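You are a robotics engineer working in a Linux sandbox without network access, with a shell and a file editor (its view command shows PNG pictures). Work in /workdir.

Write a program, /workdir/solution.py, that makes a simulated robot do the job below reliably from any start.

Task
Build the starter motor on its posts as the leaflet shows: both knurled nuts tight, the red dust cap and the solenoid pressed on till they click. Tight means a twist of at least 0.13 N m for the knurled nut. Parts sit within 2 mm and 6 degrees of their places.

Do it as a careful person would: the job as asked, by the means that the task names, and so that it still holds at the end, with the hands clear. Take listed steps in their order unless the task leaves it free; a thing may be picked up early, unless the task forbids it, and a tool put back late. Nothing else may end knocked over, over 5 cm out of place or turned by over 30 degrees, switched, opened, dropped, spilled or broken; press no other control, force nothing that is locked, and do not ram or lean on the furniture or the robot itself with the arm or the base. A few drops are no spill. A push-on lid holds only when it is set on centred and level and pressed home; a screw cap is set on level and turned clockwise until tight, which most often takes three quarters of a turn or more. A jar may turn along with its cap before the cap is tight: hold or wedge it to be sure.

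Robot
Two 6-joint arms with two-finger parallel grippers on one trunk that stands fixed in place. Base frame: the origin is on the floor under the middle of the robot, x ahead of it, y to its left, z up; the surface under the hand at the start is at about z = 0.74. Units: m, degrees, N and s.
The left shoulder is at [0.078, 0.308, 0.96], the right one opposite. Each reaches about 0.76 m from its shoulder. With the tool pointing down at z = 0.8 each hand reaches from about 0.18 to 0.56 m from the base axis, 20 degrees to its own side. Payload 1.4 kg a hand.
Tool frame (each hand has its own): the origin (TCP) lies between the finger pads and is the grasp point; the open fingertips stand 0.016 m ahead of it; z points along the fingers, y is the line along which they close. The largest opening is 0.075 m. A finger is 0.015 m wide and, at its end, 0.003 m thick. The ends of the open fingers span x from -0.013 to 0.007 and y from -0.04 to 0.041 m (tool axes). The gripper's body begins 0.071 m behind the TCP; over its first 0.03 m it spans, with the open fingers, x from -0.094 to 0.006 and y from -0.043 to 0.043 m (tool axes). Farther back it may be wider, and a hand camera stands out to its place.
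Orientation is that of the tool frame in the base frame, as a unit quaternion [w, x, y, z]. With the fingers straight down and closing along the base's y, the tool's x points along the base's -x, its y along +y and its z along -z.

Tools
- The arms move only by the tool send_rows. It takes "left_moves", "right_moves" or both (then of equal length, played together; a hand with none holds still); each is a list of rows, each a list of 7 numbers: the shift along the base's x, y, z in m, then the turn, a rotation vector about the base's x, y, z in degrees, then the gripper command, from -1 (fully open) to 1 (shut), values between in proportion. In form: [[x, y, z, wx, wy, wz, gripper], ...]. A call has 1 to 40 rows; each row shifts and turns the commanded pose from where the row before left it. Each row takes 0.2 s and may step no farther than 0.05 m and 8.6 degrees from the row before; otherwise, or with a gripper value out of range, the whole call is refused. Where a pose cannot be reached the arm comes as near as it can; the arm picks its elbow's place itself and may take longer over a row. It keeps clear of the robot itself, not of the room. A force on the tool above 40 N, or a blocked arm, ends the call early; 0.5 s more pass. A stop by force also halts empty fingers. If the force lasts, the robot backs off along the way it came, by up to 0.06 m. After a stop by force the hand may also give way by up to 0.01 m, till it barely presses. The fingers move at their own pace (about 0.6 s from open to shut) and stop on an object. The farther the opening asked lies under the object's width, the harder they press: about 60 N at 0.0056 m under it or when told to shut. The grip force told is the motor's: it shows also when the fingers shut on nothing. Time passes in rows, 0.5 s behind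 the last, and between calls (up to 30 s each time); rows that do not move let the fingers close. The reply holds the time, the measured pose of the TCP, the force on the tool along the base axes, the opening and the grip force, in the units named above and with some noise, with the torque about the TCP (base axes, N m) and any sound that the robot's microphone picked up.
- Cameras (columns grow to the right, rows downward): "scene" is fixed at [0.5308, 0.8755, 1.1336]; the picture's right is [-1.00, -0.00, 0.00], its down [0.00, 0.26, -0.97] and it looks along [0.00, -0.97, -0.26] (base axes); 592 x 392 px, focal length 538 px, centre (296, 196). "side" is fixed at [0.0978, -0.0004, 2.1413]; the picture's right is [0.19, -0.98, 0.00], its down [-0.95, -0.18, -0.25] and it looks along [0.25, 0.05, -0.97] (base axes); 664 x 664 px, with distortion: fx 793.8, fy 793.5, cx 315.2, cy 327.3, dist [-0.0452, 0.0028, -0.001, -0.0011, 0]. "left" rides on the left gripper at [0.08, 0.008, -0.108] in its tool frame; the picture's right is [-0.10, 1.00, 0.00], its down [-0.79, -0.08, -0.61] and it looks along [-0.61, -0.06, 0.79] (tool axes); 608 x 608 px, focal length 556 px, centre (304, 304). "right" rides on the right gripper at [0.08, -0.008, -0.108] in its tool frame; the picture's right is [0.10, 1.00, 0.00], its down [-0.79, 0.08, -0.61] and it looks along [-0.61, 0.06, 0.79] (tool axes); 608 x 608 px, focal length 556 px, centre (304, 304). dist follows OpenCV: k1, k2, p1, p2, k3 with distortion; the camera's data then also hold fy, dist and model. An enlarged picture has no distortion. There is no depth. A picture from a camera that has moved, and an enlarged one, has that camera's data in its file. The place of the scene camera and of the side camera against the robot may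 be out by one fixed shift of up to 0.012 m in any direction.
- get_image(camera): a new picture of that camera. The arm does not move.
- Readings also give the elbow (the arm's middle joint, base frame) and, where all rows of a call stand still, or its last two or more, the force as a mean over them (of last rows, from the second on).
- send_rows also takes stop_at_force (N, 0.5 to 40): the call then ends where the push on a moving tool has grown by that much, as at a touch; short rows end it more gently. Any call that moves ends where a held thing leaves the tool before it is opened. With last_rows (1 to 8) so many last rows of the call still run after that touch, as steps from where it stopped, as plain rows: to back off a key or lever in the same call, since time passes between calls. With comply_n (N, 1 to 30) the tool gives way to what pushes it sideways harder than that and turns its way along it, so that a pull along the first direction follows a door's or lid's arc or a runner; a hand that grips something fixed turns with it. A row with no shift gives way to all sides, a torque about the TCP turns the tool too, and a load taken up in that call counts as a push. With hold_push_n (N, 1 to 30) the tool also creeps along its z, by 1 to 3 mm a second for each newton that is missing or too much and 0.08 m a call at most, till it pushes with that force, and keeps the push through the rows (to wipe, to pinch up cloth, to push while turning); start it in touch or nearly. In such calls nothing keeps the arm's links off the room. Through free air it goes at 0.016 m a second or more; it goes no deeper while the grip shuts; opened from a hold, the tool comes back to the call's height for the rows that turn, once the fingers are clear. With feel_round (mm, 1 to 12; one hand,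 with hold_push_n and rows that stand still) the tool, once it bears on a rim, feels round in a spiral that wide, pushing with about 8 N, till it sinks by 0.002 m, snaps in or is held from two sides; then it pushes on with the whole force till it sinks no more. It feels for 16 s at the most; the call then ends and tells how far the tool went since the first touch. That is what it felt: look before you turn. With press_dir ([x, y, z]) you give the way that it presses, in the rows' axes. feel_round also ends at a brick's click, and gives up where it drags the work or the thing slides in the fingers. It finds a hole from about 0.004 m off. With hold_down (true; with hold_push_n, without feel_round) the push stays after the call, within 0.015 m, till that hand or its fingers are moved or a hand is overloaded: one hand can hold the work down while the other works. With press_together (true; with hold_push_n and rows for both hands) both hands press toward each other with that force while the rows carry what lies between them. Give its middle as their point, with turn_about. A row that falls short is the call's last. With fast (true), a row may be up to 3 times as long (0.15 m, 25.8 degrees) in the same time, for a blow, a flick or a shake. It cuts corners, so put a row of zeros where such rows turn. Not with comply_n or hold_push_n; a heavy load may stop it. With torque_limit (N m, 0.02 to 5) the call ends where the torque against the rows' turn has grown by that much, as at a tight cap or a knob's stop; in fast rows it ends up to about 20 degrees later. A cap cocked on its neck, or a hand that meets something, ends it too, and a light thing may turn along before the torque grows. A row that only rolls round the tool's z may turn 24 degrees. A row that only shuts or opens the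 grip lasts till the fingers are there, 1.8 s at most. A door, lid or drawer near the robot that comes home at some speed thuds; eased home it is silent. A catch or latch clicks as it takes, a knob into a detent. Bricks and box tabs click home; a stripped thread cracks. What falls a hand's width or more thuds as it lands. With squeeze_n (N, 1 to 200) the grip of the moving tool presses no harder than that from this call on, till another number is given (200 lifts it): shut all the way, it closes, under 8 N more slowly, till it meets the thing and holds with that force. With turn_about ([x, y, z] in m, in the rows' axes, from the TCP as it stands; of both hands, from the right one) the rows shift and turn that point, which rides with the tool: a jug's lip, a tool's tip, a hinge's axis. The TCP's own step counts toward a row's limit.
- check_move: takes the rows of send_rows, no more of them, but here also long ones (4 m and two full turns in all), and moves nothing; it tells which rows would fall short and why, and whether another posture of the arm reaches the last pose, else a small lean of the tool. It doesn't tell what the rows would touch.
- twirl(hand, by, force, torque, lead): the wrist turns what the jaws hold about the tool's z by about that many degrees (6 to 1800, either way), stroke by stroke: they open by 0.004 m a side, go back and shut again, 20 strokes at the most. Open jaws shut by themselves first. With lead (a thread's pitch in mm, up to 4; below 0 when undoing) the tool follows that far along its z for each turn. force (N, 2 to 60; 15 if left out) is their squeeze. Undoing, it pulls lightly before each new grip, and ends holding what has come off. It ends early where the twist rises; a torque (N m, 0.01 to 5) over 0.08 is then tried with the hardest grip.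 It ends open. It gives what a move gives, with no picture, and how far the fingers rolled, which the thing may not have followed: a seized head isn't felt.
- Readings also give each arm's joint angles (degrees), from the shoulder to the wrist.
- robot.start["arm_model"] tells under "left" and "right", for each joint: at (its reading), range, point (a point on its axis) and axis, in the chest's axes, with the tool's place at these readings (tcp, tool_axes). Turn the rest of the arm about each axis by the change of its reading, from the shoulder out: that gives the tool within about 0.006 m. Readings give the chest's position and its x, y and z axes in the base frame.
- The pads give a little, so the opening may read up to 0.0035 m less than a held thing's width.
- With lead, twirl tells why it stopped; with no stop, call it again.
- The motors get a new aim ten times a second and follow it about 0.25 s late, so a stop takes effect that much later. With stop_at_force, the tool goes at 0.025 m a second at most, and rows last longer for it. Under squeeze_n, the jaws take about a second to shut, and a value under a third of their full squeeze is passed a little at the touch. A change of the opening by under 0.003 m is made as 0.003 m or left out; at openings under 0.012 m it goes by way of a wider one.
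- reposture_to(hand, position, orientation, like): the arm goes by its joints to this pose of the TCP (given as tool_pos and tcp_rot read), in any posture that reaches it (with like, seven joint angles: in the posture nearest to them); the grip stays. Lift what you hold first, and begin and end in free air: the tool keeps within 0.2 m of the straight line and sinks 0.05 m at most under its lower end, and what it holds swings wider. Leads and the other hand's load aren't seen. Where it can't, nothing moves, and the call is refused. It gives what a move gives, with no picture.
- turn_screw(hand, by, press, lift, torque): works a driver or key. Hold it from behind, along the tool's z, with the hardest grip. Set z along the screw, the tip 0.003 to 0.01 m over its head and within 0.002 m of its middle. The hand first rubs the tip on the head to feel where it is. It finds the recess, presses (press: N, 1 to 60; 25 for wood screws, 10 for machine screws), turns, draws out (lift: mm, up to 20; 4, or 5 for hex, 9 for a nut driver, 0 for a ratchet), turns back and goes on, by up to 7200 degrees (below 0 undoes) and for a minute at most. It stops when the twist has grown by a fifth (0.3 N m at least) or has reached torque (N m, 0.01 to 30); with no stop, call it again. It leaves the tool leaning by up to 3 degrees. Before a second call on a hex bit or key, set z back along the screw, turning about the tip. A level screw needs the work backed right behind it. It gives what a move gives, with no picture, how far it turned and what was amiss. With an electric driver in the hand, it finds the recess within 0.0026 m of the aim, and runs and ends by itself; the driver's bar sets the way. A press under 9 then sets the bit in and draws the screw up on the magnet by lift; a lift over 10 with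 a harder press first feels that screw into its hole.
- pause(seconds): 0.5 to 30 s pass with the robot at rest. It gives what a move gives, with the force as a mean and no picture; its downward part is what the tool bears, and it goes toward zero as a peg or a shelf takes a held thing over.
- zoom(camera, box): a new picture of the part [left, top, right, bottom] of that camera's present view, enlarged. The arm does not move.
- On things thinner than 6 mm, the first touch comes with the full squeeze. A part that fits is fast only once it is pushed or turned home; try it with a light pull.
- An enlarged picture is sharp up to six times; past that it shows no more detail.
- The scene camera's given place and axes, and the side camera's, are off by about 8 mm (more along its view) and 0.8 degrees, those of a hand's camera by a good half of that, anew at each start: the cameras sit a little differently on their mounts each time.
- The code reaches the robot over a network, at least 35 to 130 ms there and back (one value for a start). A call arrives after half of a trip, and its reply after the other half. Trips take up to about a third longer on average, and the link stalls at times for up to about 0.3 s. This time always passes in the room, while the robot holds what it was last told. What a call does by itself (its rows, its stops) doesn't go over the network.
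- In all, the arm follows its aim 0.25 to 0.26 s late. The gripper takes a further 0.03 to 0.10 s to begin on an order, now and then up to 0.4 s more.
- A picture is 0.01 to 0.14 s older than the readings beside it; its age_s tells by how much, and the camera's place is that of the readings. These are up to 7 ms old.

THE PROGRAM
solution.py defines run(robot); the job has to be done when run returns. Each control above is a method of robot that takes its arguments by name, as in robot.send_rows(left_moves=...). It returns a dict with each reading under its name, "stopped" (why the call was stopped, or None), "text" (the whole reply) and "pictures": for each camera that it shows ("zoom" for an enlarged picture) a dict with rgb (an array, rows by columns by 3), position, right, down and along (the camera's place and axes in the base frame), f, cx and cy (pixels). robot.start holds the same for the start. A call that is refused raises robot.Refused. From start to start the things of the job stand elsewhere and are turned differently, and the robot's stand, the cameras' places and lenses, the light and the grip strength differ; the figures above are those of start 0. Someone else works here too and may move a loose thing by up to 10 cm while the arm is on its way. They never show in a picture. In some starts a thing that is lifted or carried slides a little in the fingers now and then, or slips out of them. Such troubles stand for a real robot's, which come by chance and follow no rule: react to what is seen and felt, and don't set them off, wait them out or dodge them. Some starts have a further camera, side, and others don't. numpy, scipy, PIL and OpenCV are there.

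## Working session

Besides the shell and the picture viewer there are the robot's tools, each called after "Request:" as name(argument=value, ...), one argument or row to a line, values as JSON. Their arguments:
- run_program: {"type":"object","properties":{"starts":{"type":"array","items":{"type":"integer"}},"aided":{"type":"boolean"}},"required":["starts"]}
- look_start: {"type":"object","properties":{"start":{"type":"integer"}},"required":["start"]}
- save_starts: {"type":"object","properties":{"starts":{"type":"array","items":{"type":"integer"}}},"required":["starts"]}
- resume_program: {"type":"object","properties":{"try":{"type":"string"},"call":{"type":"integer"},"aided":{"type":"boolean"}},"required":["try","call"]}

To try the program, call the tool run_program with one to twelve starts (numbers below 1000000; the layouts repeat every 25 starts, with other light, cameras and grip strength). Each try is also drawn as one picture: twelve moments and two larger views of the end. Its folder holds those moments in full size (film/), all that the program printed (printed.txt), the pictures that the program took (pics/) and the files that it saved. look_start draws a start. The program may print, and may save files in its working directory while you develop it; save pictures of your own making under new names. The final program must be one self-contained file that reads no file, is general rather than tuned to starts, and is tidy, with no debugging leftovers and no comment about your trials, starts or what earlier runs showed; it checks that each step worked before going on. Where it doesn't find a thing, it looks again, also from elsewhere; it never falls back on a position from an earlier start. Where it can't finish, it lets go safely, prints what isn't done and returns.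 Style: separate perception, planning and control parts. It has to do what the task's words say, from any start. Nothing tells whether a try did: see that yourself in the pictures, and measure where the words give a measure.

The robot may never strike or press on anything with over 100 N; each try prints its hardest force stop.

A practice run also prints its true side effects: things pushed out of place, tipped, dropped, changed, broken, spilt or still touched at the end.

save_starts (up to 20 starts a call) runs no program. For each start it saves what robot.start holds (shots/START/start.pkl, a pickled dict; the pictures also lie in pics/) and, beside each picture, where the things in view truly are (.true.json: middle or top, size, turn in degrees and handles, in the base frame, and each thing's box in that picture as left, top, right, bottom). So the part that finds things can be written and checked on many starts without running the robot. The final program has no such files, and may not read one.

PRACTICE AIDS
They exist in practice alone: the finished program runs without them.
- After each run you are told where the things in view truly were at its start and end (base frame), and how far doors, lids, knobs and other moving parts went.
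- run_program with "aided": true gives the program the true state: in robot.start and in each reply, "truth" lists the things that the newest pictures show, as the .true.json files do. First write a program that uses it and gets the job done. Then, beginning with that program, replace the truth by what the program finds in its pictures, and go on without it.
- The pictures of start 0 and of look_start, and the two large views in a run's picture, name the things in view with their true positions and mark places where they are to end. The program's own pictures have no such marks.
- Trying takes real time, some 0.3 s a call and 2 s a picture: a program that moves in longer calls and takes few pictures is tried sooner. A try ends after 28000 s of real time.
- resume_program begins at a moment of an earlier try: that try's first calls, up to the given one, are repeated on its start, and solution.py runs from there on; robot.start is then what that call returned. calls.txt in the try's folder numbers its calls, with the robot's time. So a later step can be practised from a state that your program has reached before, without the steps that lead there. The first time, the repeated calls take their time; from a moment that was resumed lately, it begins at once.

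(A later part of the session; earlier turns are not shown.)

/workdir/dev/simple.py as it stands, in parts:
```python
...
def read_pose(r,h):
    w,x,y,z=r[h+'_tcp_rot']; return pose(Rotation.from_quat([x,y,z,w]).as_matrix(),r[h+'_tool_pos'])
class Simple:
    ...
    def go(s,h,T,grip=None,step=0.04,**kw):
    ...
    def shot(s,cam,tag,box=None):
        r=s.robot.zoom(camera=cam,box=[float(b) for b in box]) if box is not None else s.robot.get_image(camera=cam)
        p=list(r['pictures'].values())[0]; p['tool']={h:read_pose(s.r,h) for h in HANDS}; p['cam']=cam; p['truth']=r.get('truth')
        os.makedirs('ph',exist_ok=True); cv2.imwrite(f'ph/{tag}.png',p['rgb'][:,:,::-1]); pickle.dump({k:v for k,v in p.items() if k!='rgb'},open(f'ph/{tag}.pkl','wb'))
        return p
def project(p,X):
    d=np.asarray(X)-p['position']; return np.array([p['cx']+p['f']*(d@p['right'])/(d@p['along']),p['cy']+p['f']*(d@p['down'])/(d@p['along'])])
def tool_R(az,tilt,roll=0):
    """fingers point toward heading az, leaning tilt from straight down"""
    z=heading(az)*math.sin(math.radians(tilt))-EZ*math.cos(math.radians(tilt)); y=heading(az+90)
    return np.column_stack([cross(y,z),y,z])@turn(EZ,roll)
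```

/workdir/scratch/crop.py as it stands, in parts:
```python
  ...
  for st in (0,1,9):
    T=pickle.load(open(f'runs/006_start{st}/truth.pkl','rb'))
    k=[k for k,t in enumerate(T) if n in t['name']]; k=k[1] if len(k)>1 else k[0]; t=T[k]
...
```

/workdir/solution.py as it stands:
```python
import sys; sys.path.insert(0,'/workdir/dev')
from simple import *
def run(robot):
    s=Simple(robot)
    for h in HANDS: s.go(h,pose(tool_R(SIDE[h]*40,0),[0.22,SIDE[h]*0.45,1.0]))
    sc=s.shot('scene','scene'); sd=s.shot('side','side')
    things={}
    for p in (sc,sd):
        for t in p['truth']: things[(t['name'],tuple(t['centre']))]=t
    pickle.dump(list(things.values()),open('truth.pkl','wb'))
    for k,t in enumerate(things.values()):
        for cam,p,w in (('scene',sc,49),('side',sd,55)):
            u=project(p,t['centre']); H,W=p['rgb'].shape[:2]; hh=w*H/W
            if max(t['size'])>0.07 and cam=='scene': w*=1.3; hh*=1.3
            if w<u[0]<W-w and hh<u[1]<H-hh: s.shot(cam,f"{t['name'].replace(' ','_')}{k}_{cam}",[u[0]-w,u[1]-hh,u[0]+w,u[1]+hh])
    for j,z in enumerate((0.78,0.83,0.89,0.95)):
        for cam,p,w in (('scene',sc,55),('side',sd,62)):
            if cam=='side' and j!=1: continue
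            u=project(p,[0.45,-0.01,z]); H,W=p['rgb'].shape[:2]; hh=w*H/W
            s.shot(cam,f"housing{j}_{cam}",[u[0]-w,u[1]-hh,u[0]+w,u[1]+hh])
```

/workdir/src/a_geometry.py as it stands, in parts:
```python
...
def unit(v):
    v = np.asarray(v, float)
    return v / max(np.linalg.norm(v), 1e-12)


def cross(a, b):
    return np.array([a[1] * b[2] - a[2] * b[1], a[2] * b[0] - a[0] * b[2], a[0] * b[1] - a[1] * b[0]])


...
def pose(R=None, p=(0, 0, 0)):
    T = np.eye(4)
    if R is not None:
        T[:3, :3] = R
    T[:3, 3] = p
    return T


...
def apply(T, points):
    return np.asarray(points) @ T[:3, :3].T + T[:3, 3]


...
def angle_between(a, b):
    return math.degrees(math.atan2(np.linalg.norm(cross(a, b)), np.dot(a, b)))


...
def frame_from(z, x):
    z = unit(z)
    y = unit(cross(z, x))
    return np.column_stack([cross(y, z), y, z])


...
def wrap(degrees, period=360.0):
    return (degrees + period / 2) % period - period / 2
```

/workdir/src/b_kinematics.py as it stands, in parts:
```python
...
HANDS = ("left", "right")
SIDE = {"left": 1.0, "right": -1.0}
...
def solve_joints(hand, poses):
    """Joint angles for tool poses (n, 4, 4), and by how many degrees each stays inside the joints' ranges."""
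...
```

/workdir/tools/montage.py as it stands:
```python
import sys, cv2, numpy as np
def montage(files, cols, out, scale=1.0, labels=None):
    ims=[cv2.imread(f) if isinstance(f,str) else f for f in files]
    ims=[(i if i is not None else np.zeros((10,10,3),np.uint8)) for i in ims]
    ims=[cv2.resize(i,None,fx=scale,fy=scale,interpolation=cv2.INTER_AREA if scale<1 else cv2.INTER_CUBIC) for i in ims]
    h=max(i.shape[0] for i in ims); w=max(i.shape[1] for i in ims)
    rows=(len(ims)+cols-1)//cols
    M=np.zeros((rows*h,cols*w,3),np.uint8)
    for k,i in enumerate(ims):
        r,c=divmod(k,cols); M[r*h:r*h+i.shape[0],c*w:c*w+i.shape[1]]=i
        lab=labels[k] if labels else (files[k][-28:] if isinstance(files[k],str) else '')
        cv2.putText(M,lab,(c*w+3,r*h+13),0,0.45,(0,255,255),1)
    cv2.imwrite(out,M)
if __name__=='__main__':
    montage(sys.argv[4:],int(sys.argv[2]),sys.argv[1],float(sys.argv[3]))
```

View /workdir/scratch/m1.png

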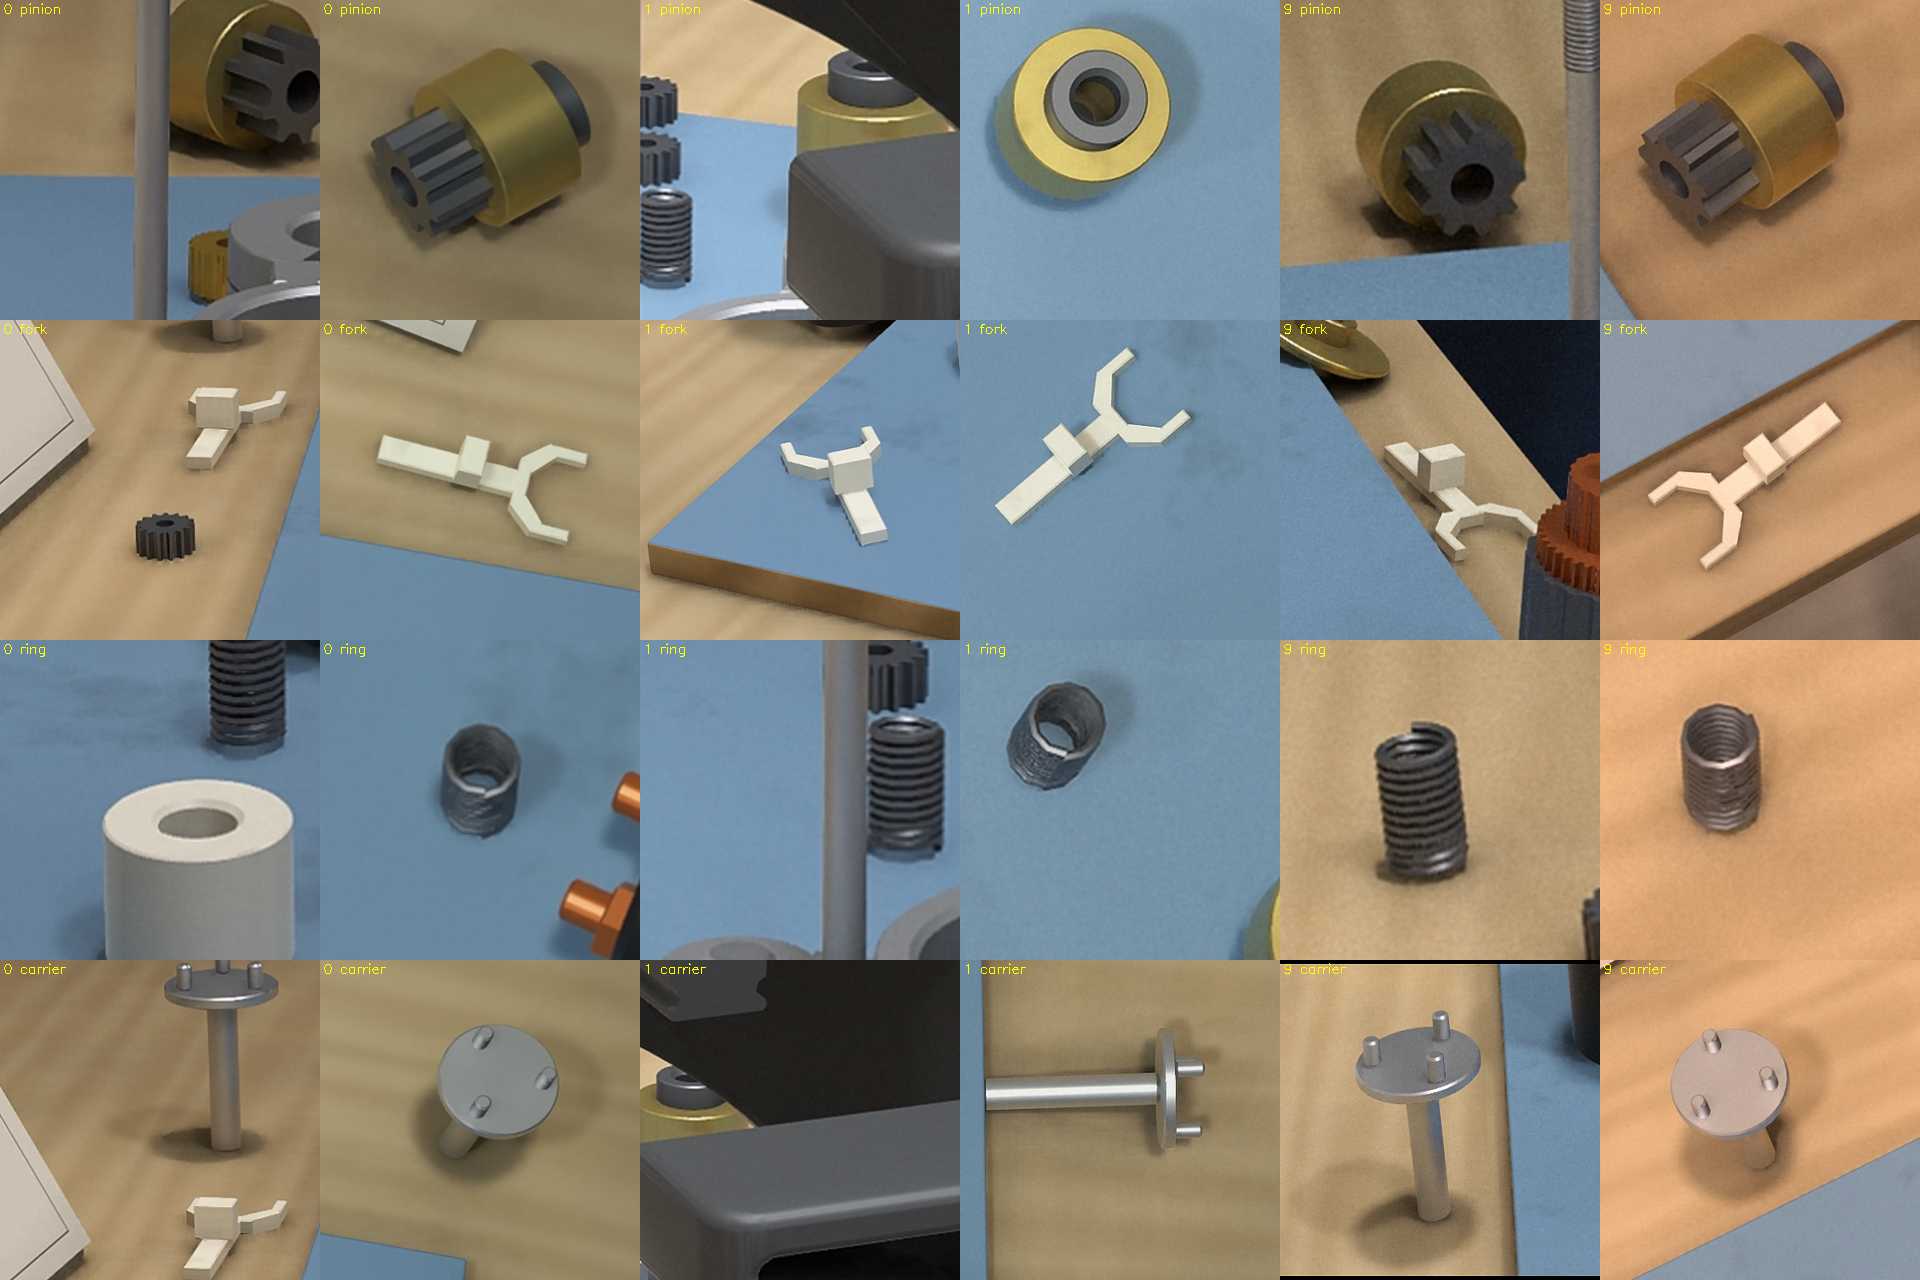

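View /workdir/scratch/m2.png

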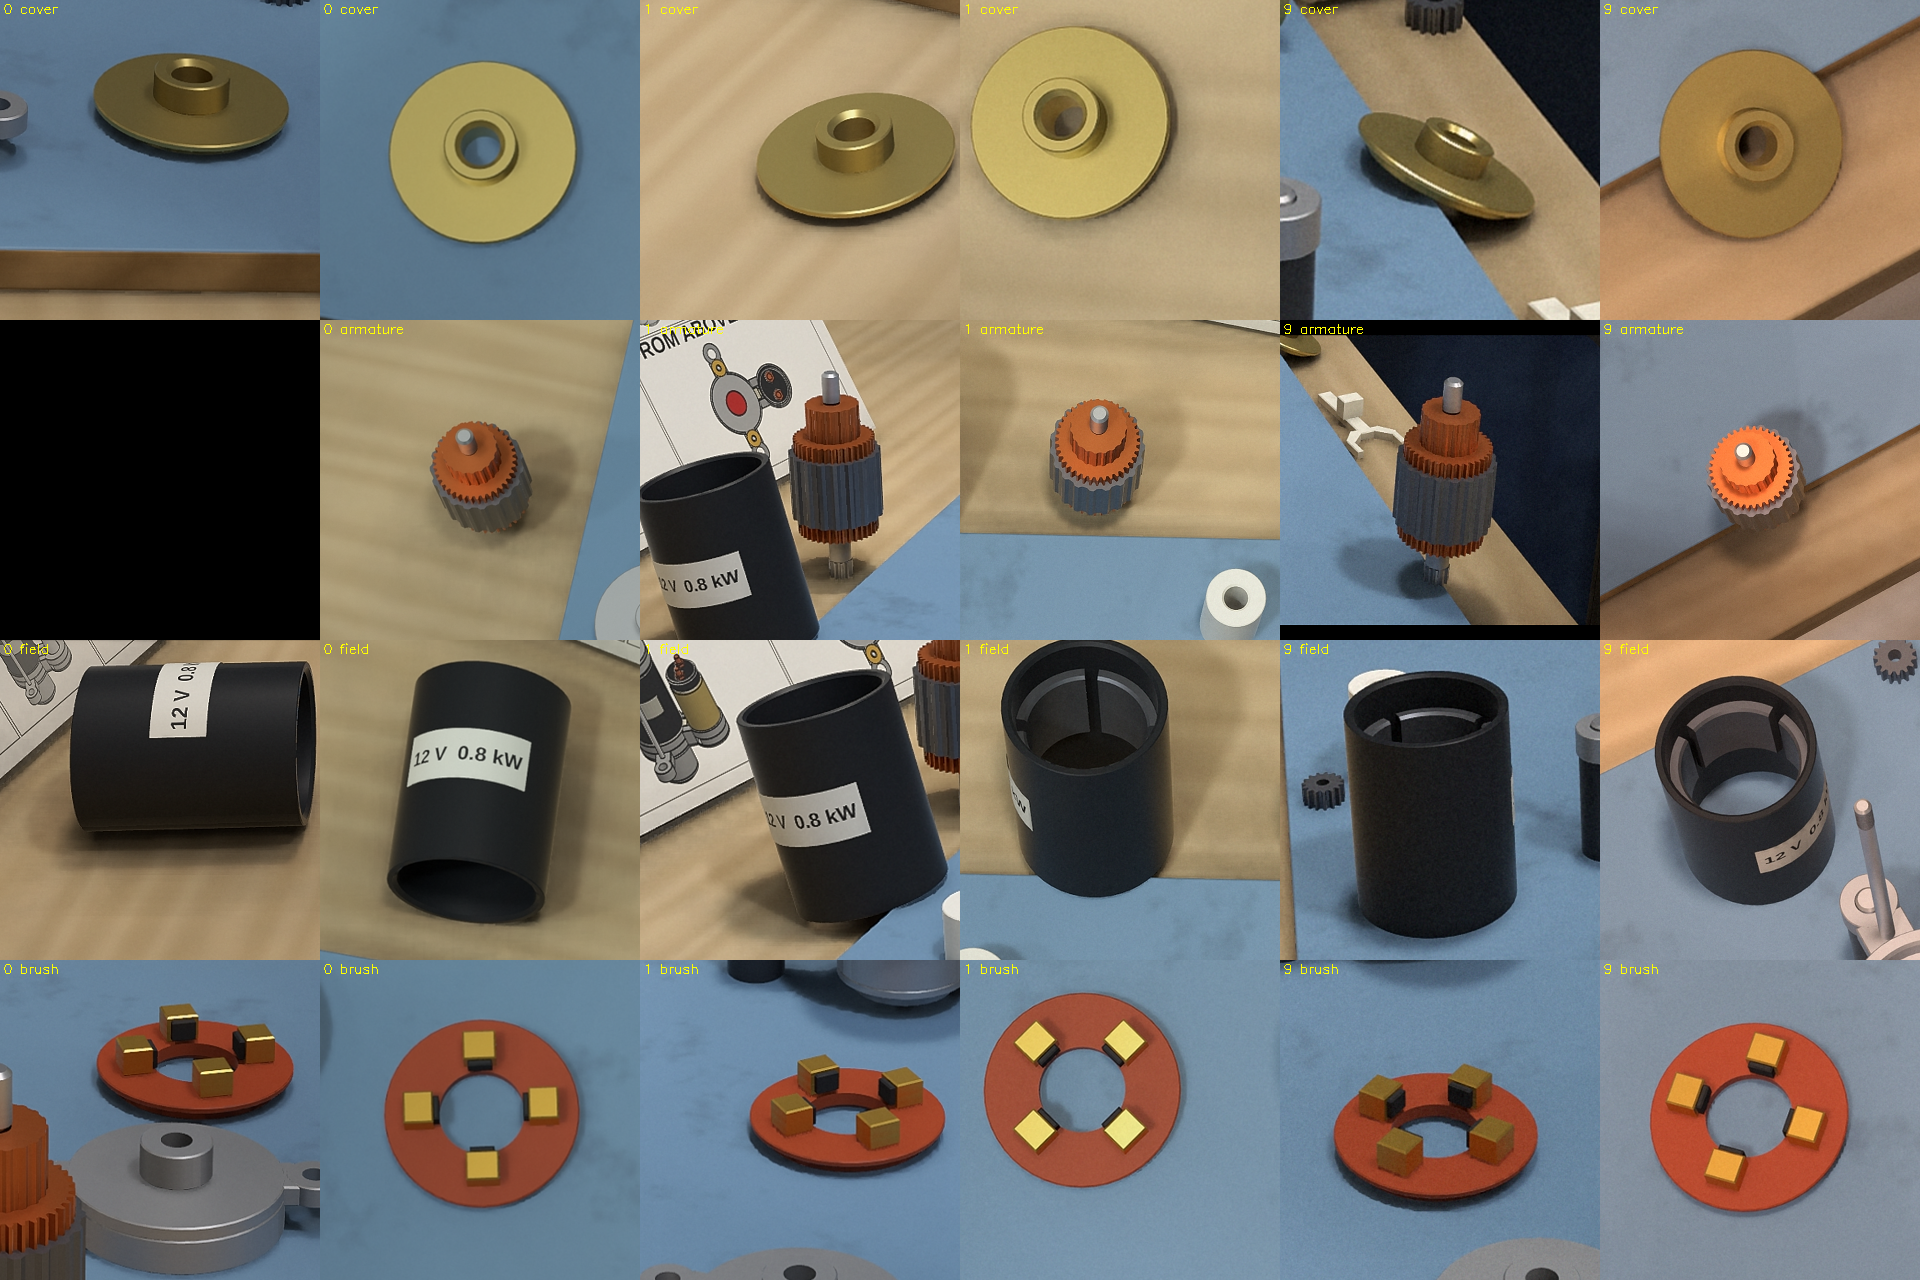

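View /workdir/scratch/m3.png

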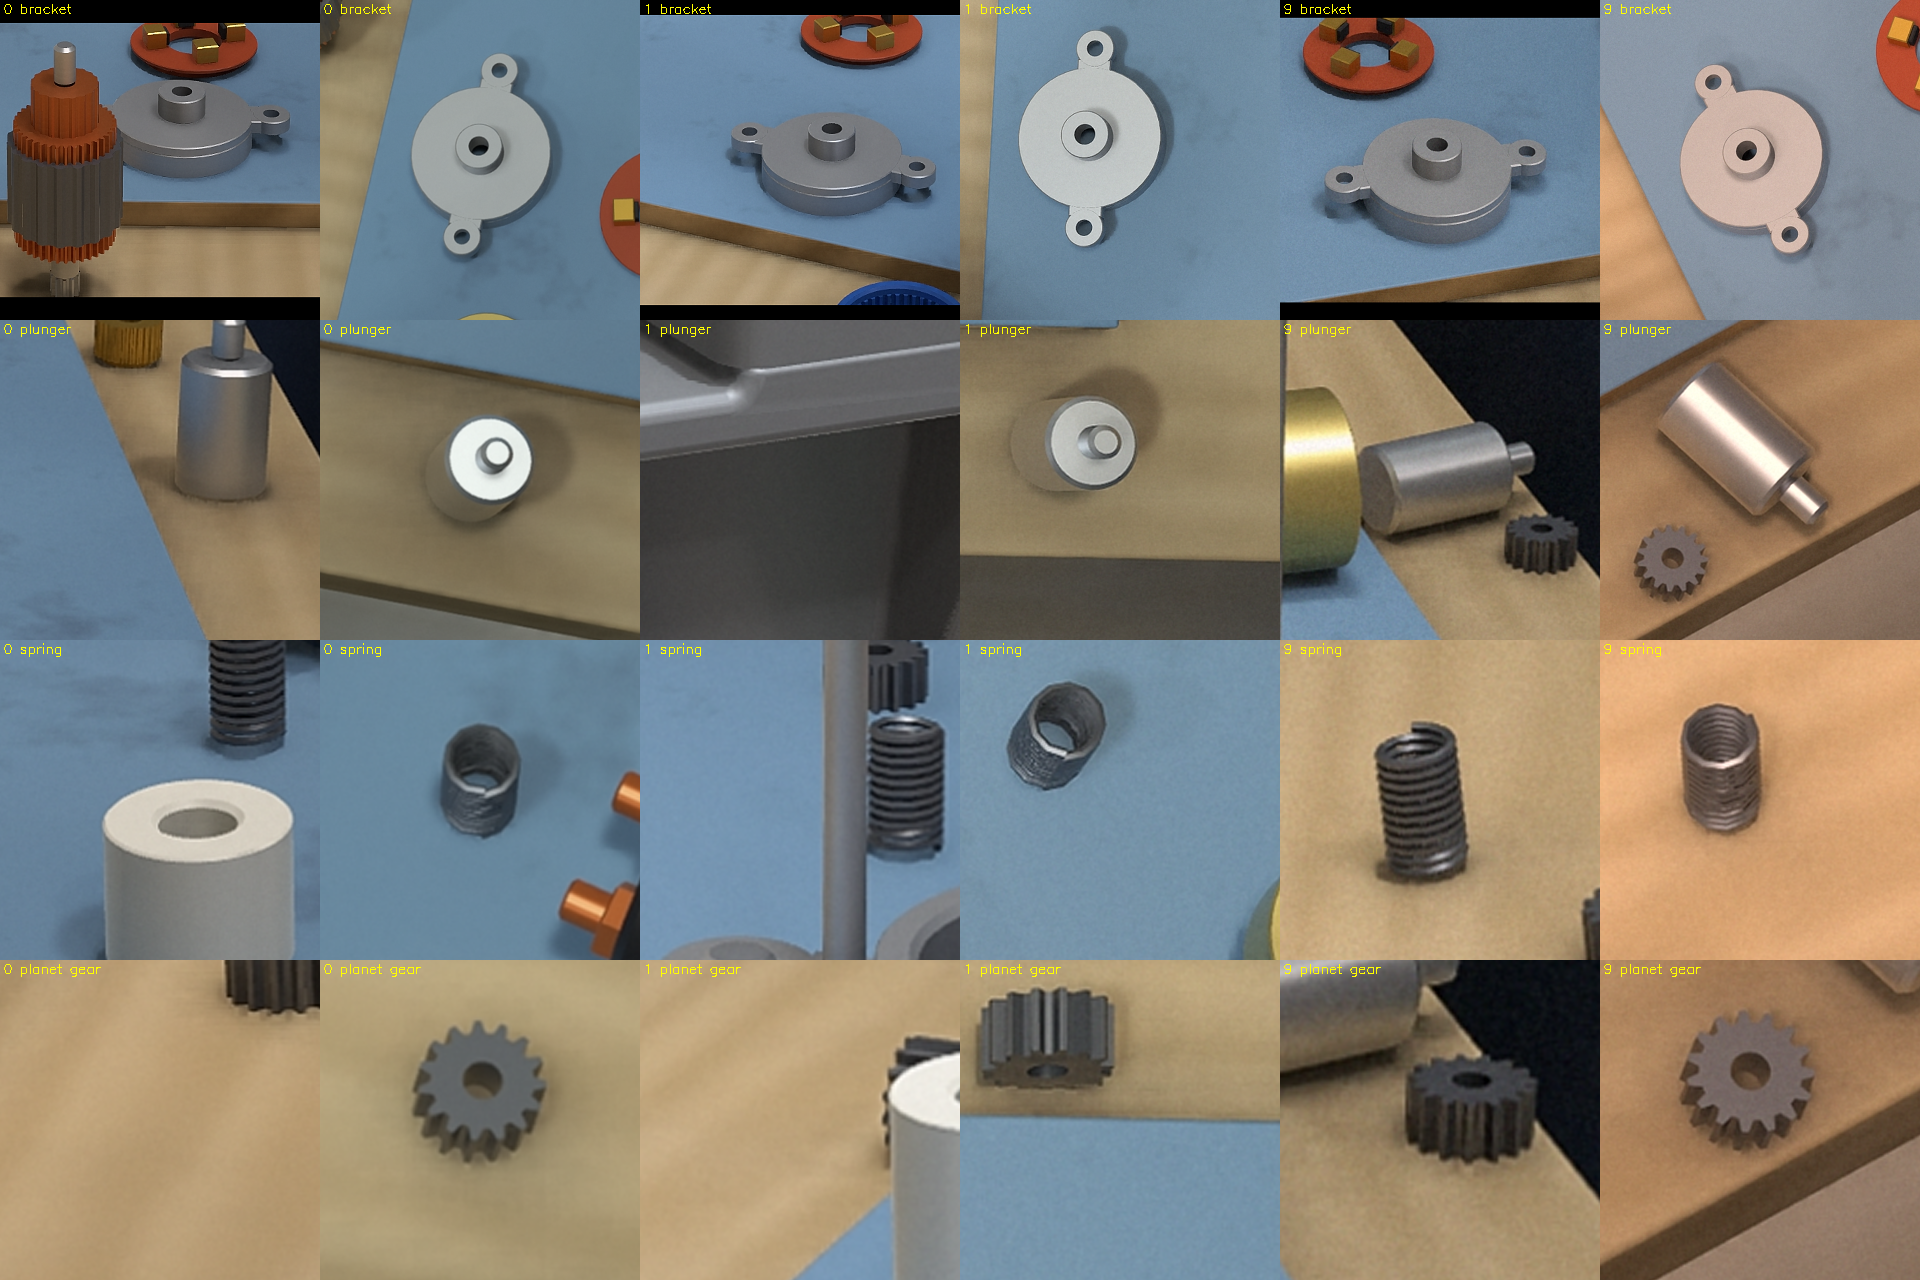

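```bash
cd /workdir; which gcc cc g++ clang
cat > scratch/board0.py <<'E'
import sys,pickle; sys.path.insert(0,'/workdir/dev')
from simple import *
for i in range(25):
    s=pickle.load(open(f'/workdir/shots/{i}/start.pkl','rb')); p=s['pictures']['side']
    xs=np.arange(0.1,0.8,0.002); ys=np.arange(-0.5,0.5,0.002); X,Y=np.meshgrid(xs,ys,indexing='ij'); P=np.stack([X,Y,X*0+0.752],-1).reshape(-1,3)
    Rm=np.array([p['right'],p['down'],p['along']]); K=np.array([[p['f'],0,p['cx']],[0,p.get('fy',p['f']),p['cy']],[0,0,1]])
    uv=cv2.projectPoints((P-p['position'])@Rm.T,np.zeros(3),np.zeros(3),K,p.get('dist',np.zeros(5)))[0].reshape(len(xs),len(ys),2).astype(np.float32)
    im=cv2.remap(p['rgb'],uv[...,0],uv[...,1],cv2.INTER_LINEAR).astype(int)
    m=((im[...,2]>im[...,0]*1.12)&(im[...,1]>im[...,0]*1.03)&(im[...,1]>60)&(im[...,2]<im[...,1]*1.5)).astype(np.uint8); m=cv2.morphologyEx(m,cv2.MORPH_OPEN,np.ones((5,5)))
    n,l,st,_=cv2.connectedComponentsWithStats(m); k=1+np.argmax(st[1:,4]); pts=np.argwhere(l==k).astype(np.float32)*0.002+np.float32([0.1,-0.5])
    (cx,cy),(a,b),ang=cv2.minAreaRect(pts.astype(np.float32)); print(i,'%.3f %.3f size %.3f %.3f yaw %.1f'%(cx,cy,min(a,b),max(a,b),wrap(ang,90)), 'scene',s['pictures']['scene']['position'].round(2))
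E
python3 scratch/board0.py
```

```text
0 0.505 -0.009 size 0.298 0.546 yaw 0.0 scene [0.53 0.88 1.13]
1 0.462 0.002 size 0.300 0.552 yaw 0.0 scene [0.18 0.81 1.17]
2 0.451 0.022 size 0.302 0.556 yaw 0.0 scene [0.86 0.71 1.26]
3 0.449 0.134 size 0.298 0.544 yaw 0.0 scene [0.04 0.88 1.26]
4 0.457 0.042 size 0.300 0.551 yaw -0.3 scene [-0.05  0.81  1.18]
5 0.465 -0.008 size 0.302 0.552 yaw 0.0 scene [0.01 0.85 1.08]
6 0.451 0.087 size 0.302 0.554 yaw 0.0 scene [0.11 0.87 1.11]
7 0.414 -0.010 size 0.302 0.551 yaw -0.4 scene [0.83 0.69 1.24]
8 0.452 0.041 size 0.300 0.550 yaw 0.0 scene [0.53 0.91 1.31]
9 0.456 0.189 size 0.252 0.294 yaw 0.6 scene [0.6  0.78 1.2 ]
10 0.503 0.035 size 0.302 0.554 yaw 0.0 scene [0.94 0.8  1.29]
11 0.453 -0.063 size 0.302 0.552 yaw -0.4 scene [0.13 0.73 1.21]
12 0.448 -0.010 size 0.300 0.412 yaw 0.0 scene [0.35 0.86 1.22]
13 0.459 0.080 size 0.301 0.553 yaw -0.3 scene [0.16 0.91 1.1 ]
14 0.463 0.085 size 0.302 0.550 yaw 0.0 scene [0.25 0.82 1.29]
15 0.499 0.082 size 0.298 0.544 yaw 0.0 scene [0.1  0.77 1.28]
16 0.406 0.196 size 0.300 0.336 yaw 0.0 scene [0.16 0.94 1.17]
17 0.408 0.095 size 0.303 0.559 yaw -0.4 scene [0.78 0.83 1.13]
18 0.392 -0.001 size 0.296 0.546 yaw 0.0 scene [0.11 0.82 1.13]
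19 0.450 0.042 size 0.304 0.556 yaw 0.0 scene [0.   0.74 1.12]
20 0.409 0.042 size 0.302 0.552 yaw 0.0 scene [0.09 0.92 1.09]
21 0.344 0.051 size 0.338 0.457 yaw -3.3 scene [0.18 0.81 1.18]
22 0.449 0.180 size 0.302 0.404 yaw 0.0 scene [-0.05  0.85  1.09]
23 0.349 0.037 size 0.302 0.555 yaw 0.7 scene [0.03 0.85 1.13]
24 0.516 -0.052 size 0.300 0.548 yaw 0.0 scene [0.6  0.84 1.27]which: no gcc in (/usr/local/sbin:/usr/local/bin:/usr/sbin:/usr/bin:/sbin:/bin)
which: no cc in (/usr/local/sbin:/usr/local/bin:/usr/sbin:/usr/bin:/sbin:/bin)
which: no g++ in (/usr/local/sbin:/usr/local/bin:/usr/sbin:/usr/bin:/sbin:/bin)
which: no clang in (/usr/local/sbin:/usr/local/bin:/usr/sbin:/usr/bin:/sbin:/bin)
```

```bash
cd /workdir; cat > solution.py <<'E'
import sys; sys.path.insert(0,'/workdir/dev')
from simple import *
def run(robot):
    s=Simple(robot)
    s.go('right',pose(tool_R(-40,0),[0.22,-0.45,1.0]))
    sd=s.shot('side','side'); sc=s.shot('scene','scene')
    P=np.array([0.56,0.2,1.06])
    for roll in (0,90,-90):
        T=pose(tool_R(-10,90,roll),P)
        print(solve_joints('left',T))
        s.go('left',T)
        for g in (-1,1):
            if roll==-90 and g==1: continue
            s.go('left',T,grip=g); s.go('left',T)
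            Tm=read_pose(s.r,'left'); print(s.r['left_width'],s.r['left_grasp_force'])
            for nm,c,w in (('all',[-0.02,0,-0.11],110),('tip',[-0.03,0,-0.03],50)):
                u=project(sd,apply(Tm,c)); s.shot('side',f'{nm}_{roll}_{g}',[u[0]-w,u[1]-w,u[0]+w,u[1]+w])
    T=pose(tool_R(-10,30),[0.42,0.1,0.95])
    for g in (-1,-0.5,0,0.5,0.8,1):
        s.go('left',T,grip=g); s.go('left',T); print(g,s.r['left_width'],s.r['left_grasp_force']); s.shot('left',f'own_{g}')
E
```

```text
(no output)
```

Request:
run_program(
  starts=[1],
)

```text
start 1: the program ran to its end; ended at 38 s after 44 calls; force stops 0; side effects: none; picture: runs/007_start1/film.png
truly, at the start (base frame, m): pinion drive middle [0.481, -0.22, 0.773], turned 127.0 degrees; shift fork middle [0.557, 0.219, 0.76], turned 133.0 degrees; ring gear middle [0.329, 0.314, 0.75], turned -25.0 degrees; planet carrier middle [0.453, -0.318, 0.753], turned -165.0 degrees; planet gear middle [0.558, -0.277, 0.756], turned -31.0 degrees; planet gear middle [0.614, -0.178, 0.747], turned -90.0 degrees; planet gear middle [0.544, -0.238, 0.756], turned 28.0 degrees; gear cover plate middle [0.511, 0.336, 0.746], turned -177.0 degrees; starter armature middle [0.626, -0.011, 0.791], turned -21.0 degrees; field frame middle [0.631, 0.083, 0.786], turned 178.0 degrees; brush plate middle [0.415, 0.101, 0.759], turned -88.0 degrees; end bracket middle [0.389, 0.22, 0.764], turned 89.0 degrees; solenoid plunger middle [0.274, -0.272, 0.762], turned 109.0 degrees; return spring middle [0.517, -0.174, 0.763], turned 177.0 degrees; knurled nut middle [0.638, -0.268, 0.746], turned 7.0 degrees; knurled nut middle [0.309, 0.032, 0.758], turned 48.0 degrees
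truly, at the end (base frame, m): pinion drive middle [0.481, -0.22, 0.773], turned 127.0 degrees; shift fork middle [0.557, 0.219, 0.76], turned 133.0 degrees; ring gear middle [0.329, 0.314, 0.75], turned -25.0 degrees; planet carrier middle [0.453, -0.318, 0.753], turned -165.0 degrees; planet gear middle [0.558, -0.277, 0.756], turned -31.0 degrees; planet gear middle [0.614, -0.178, 0.747], turned -90.0 degrees; planet gear middle [0.544, -0.238, 0.756], turned 28.0 degrees; gear cover plate middle [0.511, 0.336, 0.746], turned -177.0 degrees; starter armature middle [0.626, -0.011, 0.791], turned -21.0 degrees; field frame middle [0.631, 0.083, 0.786], turned 178.0 degrees; brush plate middle [0.415, 0.101, 0.759], turned -88.0 degrees; end bracket middle [0.389, 0.22, 0.764], turned 89.0 degrees; solenoid plunger middle [0.274, -0.272, 0.762], turned 109.0 degrees; return spring middle [0.517, -0.174, 0.763], turned 177.0 degrees; knurled nut middle [0.638, -0.268, 0.746], turned 7.0 degrees; knurled nut middle [0.309, 0.032, 0.758], turned 48.0 degrees
(array([[ 1.19437658e+01,  5.88167556e+00,  1.25927396e+02,
        -4.18090714e+01,  9.19437658e+01,  3.12521422e-16]]), array([46.19092856]))
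0.075 0.1
0.0 44.4
(array([[ 19.20437205,  12.49581478, 129.97440529, -52.47022007,
         99.20437205, -90.        ]]), array([28.]))
0.0748 0.1
0.0 41.9
(array([[  4.62050873,  11.93581046, 130.69351909, -52.62932955,
         84.62050873,  90.        ]]), array([28.]))
0.075 0.2
-1 0.075 0.0
-0.5 0.0561 0.0
0 0.0381 0.0
0.5 0.0189 0.0
0.8 0.0079 0.1
1 0.0 44.5
```

```bash
cd /workdir; R=runs/007_start1/ph; python3 tools/montage.py scratch/m1.png 3 1.0 $R/all_0_-1.png $R/all_90_-1.png $R/all_0_1.png $R/tip_0_-1.png $R/tip_90_-1.png $R/tip_-90_-1.png; python3 - <<'E'
import cv2,numpy as np,sys
sys.path.insert(0,'tools'); from montage import montage
f=lambda n:(255*(cv2.imread(f'runs/007_start1/ph/own_{n}.png')/255.)**0.7).astype(np.uint8)
montage([f(n) for n in (-1,0,1)],3,'scratch/m2.png')
E
```

```text
(no output)
```

View /workdir/scratch/m1.png

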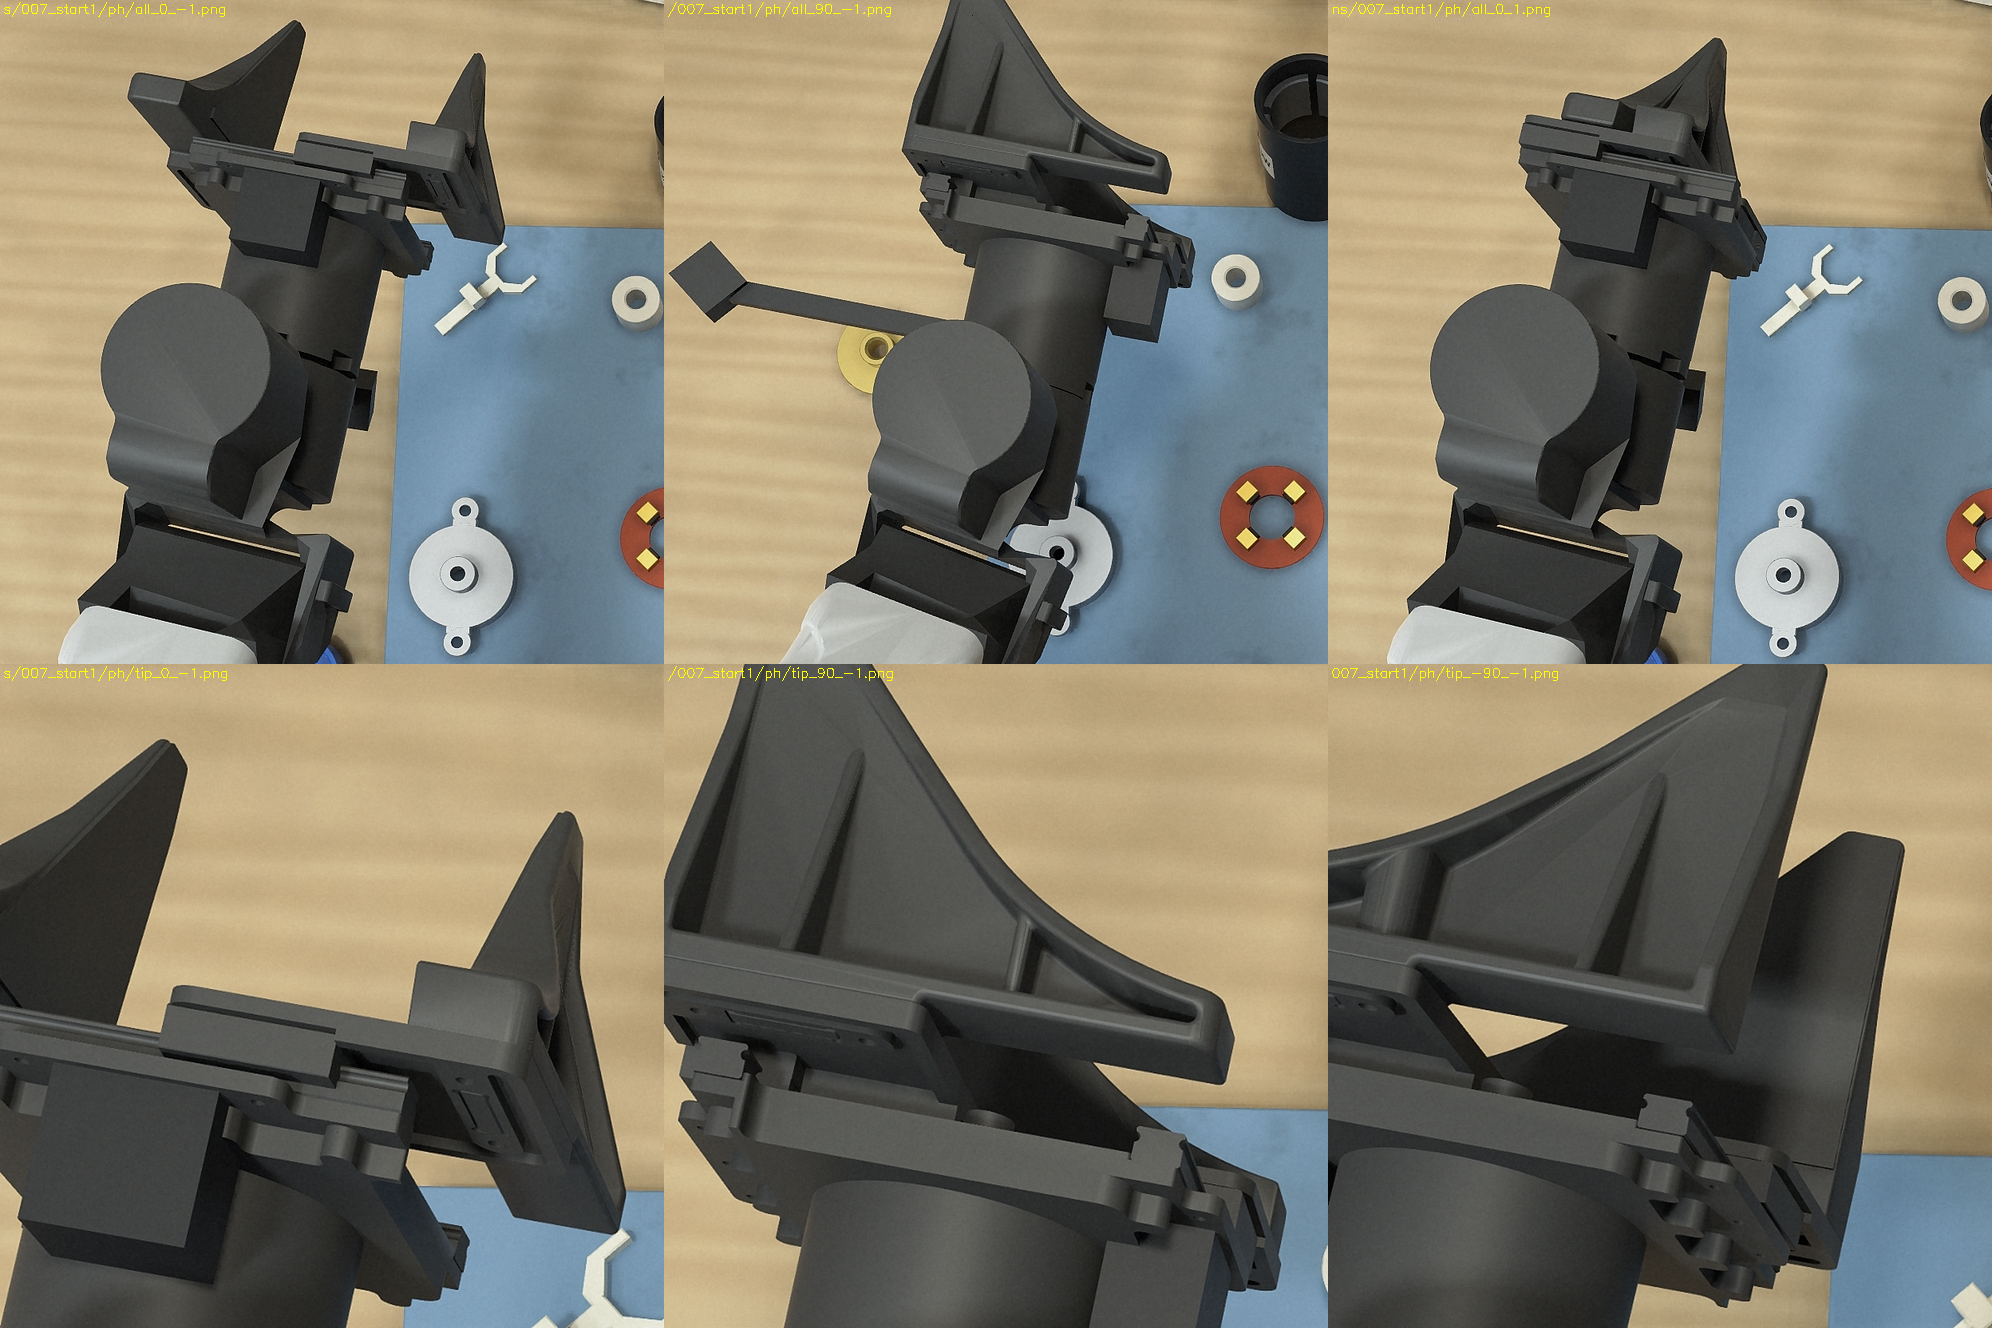

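View /workdir/scratch/m2.png

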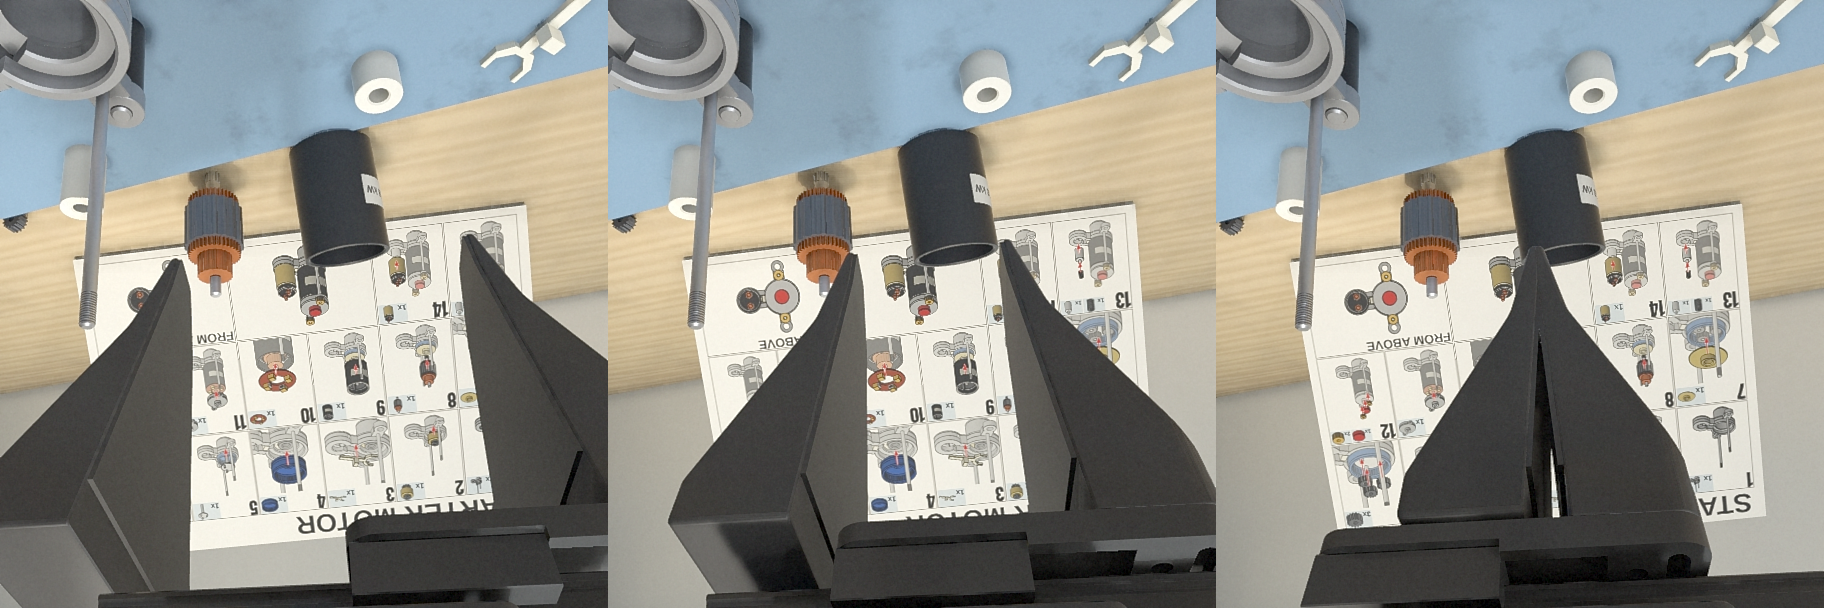

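```bash
cd /workdir; cat > solution.py <<'E'
import sys; sys.path.insert(0,'/workdir/dev')
from simple import *
CAM={h:np.array([0.08,0.008*SIDE[h],-0.108]) for h in HANDS}
def run(robot):
    s=Simple(robot)
    s.go('right',pose(tool_R(-40,0),[0.22,-0.45,1.0]))
    sd=s.shot('side','side')
    P=np.array([0.56,0.2,1.1]); v=unit(sd['position']-P+[0.05,0,0])
    z=unit(cross(EY,v)); z*=np.sign(z[0])
    for nm,R in (('x',frame_from(z,-v)),('y',frame_from(z,cross(v,z))),('y2',frame_from(z,-cross(v,z)))):
        T=pose(R,P); s.go('left',T)
        for g in (-1,1):
            s.go('left',T,grip=g); s.go('left',T)
            Tm=read_pose(s.r,'left')
            for n2,c,w in (('all',[-0.02,0,-0.1],120),('tip',[-0.03,0,-0.03],60)):
                u=project(sd,apply(Tm,c)); s.shot('side',f'{n2}_{nm}_{g}',[u[0]-w,u[1]-w,u[0]+w,u[1]+w])
    T=pose(tool_R(0,-20),[0.30,0.3,1.0])
    for g in (-1,-0.5,0,0.5):
        s.go('left',T,grip=g); s.go('left',T); p=s.shot('left',f'own_{g}'); w=s.r['left_width']; print(g,w)
        for k in (-1,1):
            u=project(p,apply(read_pose(s.r,'left'),[0,k*w/2,0.005])); s.shot('left',f'owntip_{g}_{k}',[u[0]-60,u[1]-60,u[0]+60,u[1]+60])
    s.go('left',T,grip=-1)
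    # close views of every part and of the housing
    things=[t for t in robot.start['truth']]
    H=np.array([0.45,-0.025,0.83])
    targets=[(t['name'].replace(' ','_')+str(k),np.array(t['centre']),max(t['size'])) for k,t in enumerate(things)]
    targets+=[('housing',H,0.17),('housingb',H+[0,-0.03,-0.01],0.09),('solenoid',np.array([0.44,-0.15,0.775]),0.1),('cap',np.array([0.39,-0.265,0.757]),0.04)]
    pickle.dump(things,open('truth.pkl','wb'))
    for h in HANDS:
        for name,c,size in targets:
            if 'housing' not in name and (c[1]>0)!=(h=='left'): continue
            got=[]
            for tilt in (-30,-15,0,15,30):
              for az in range(-150,151,15):
                R=tool_R(az,tilt); d=R@unit([-0.42,0,0.9]); 
                for dist in (0.25,0.3,0.36):
                    T=pose(R,c-d*dist-R@CAM[h])
                    if T[2,3]<0.975 or (c-d*dist)[2]<0.99 or solve_joints(h,T)[1][0]<5 or T[0,3]>0.6 or T[0,3]<0.22 or T[1,3]*SIDE[h]<-0.12: continue
                    got.append((d,T,dist)); break
            chosen=[]
            for k in range(3):
                if not got: break
                d,T,dist=max(got,key=lambda g:min([angle_between(g[0],e) for e in chosen]+[60 if chosen else -angle_between(g[0],-EZ)])-g[2]*100); chosen.append(d)
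                s.go(h,T); s.go(h,T); p=s.shot(h,f'{name}_{h}{k}_full'); u=project(p,c); w=min(max(556/dist*(size*0.6+0.02),51),200)
                u=np.clip(u,w,608-w); s.shot(h,f'{name}_{h}{k}',[u[0]-w,u[1]-w,u[0]+w,u[1]+w])
        s.go(h,pose(tool_R(SIDE[h]*40,0),[0.22,SIDE[h]*0.45,1.0]))
E
```

```text
(no output)
```

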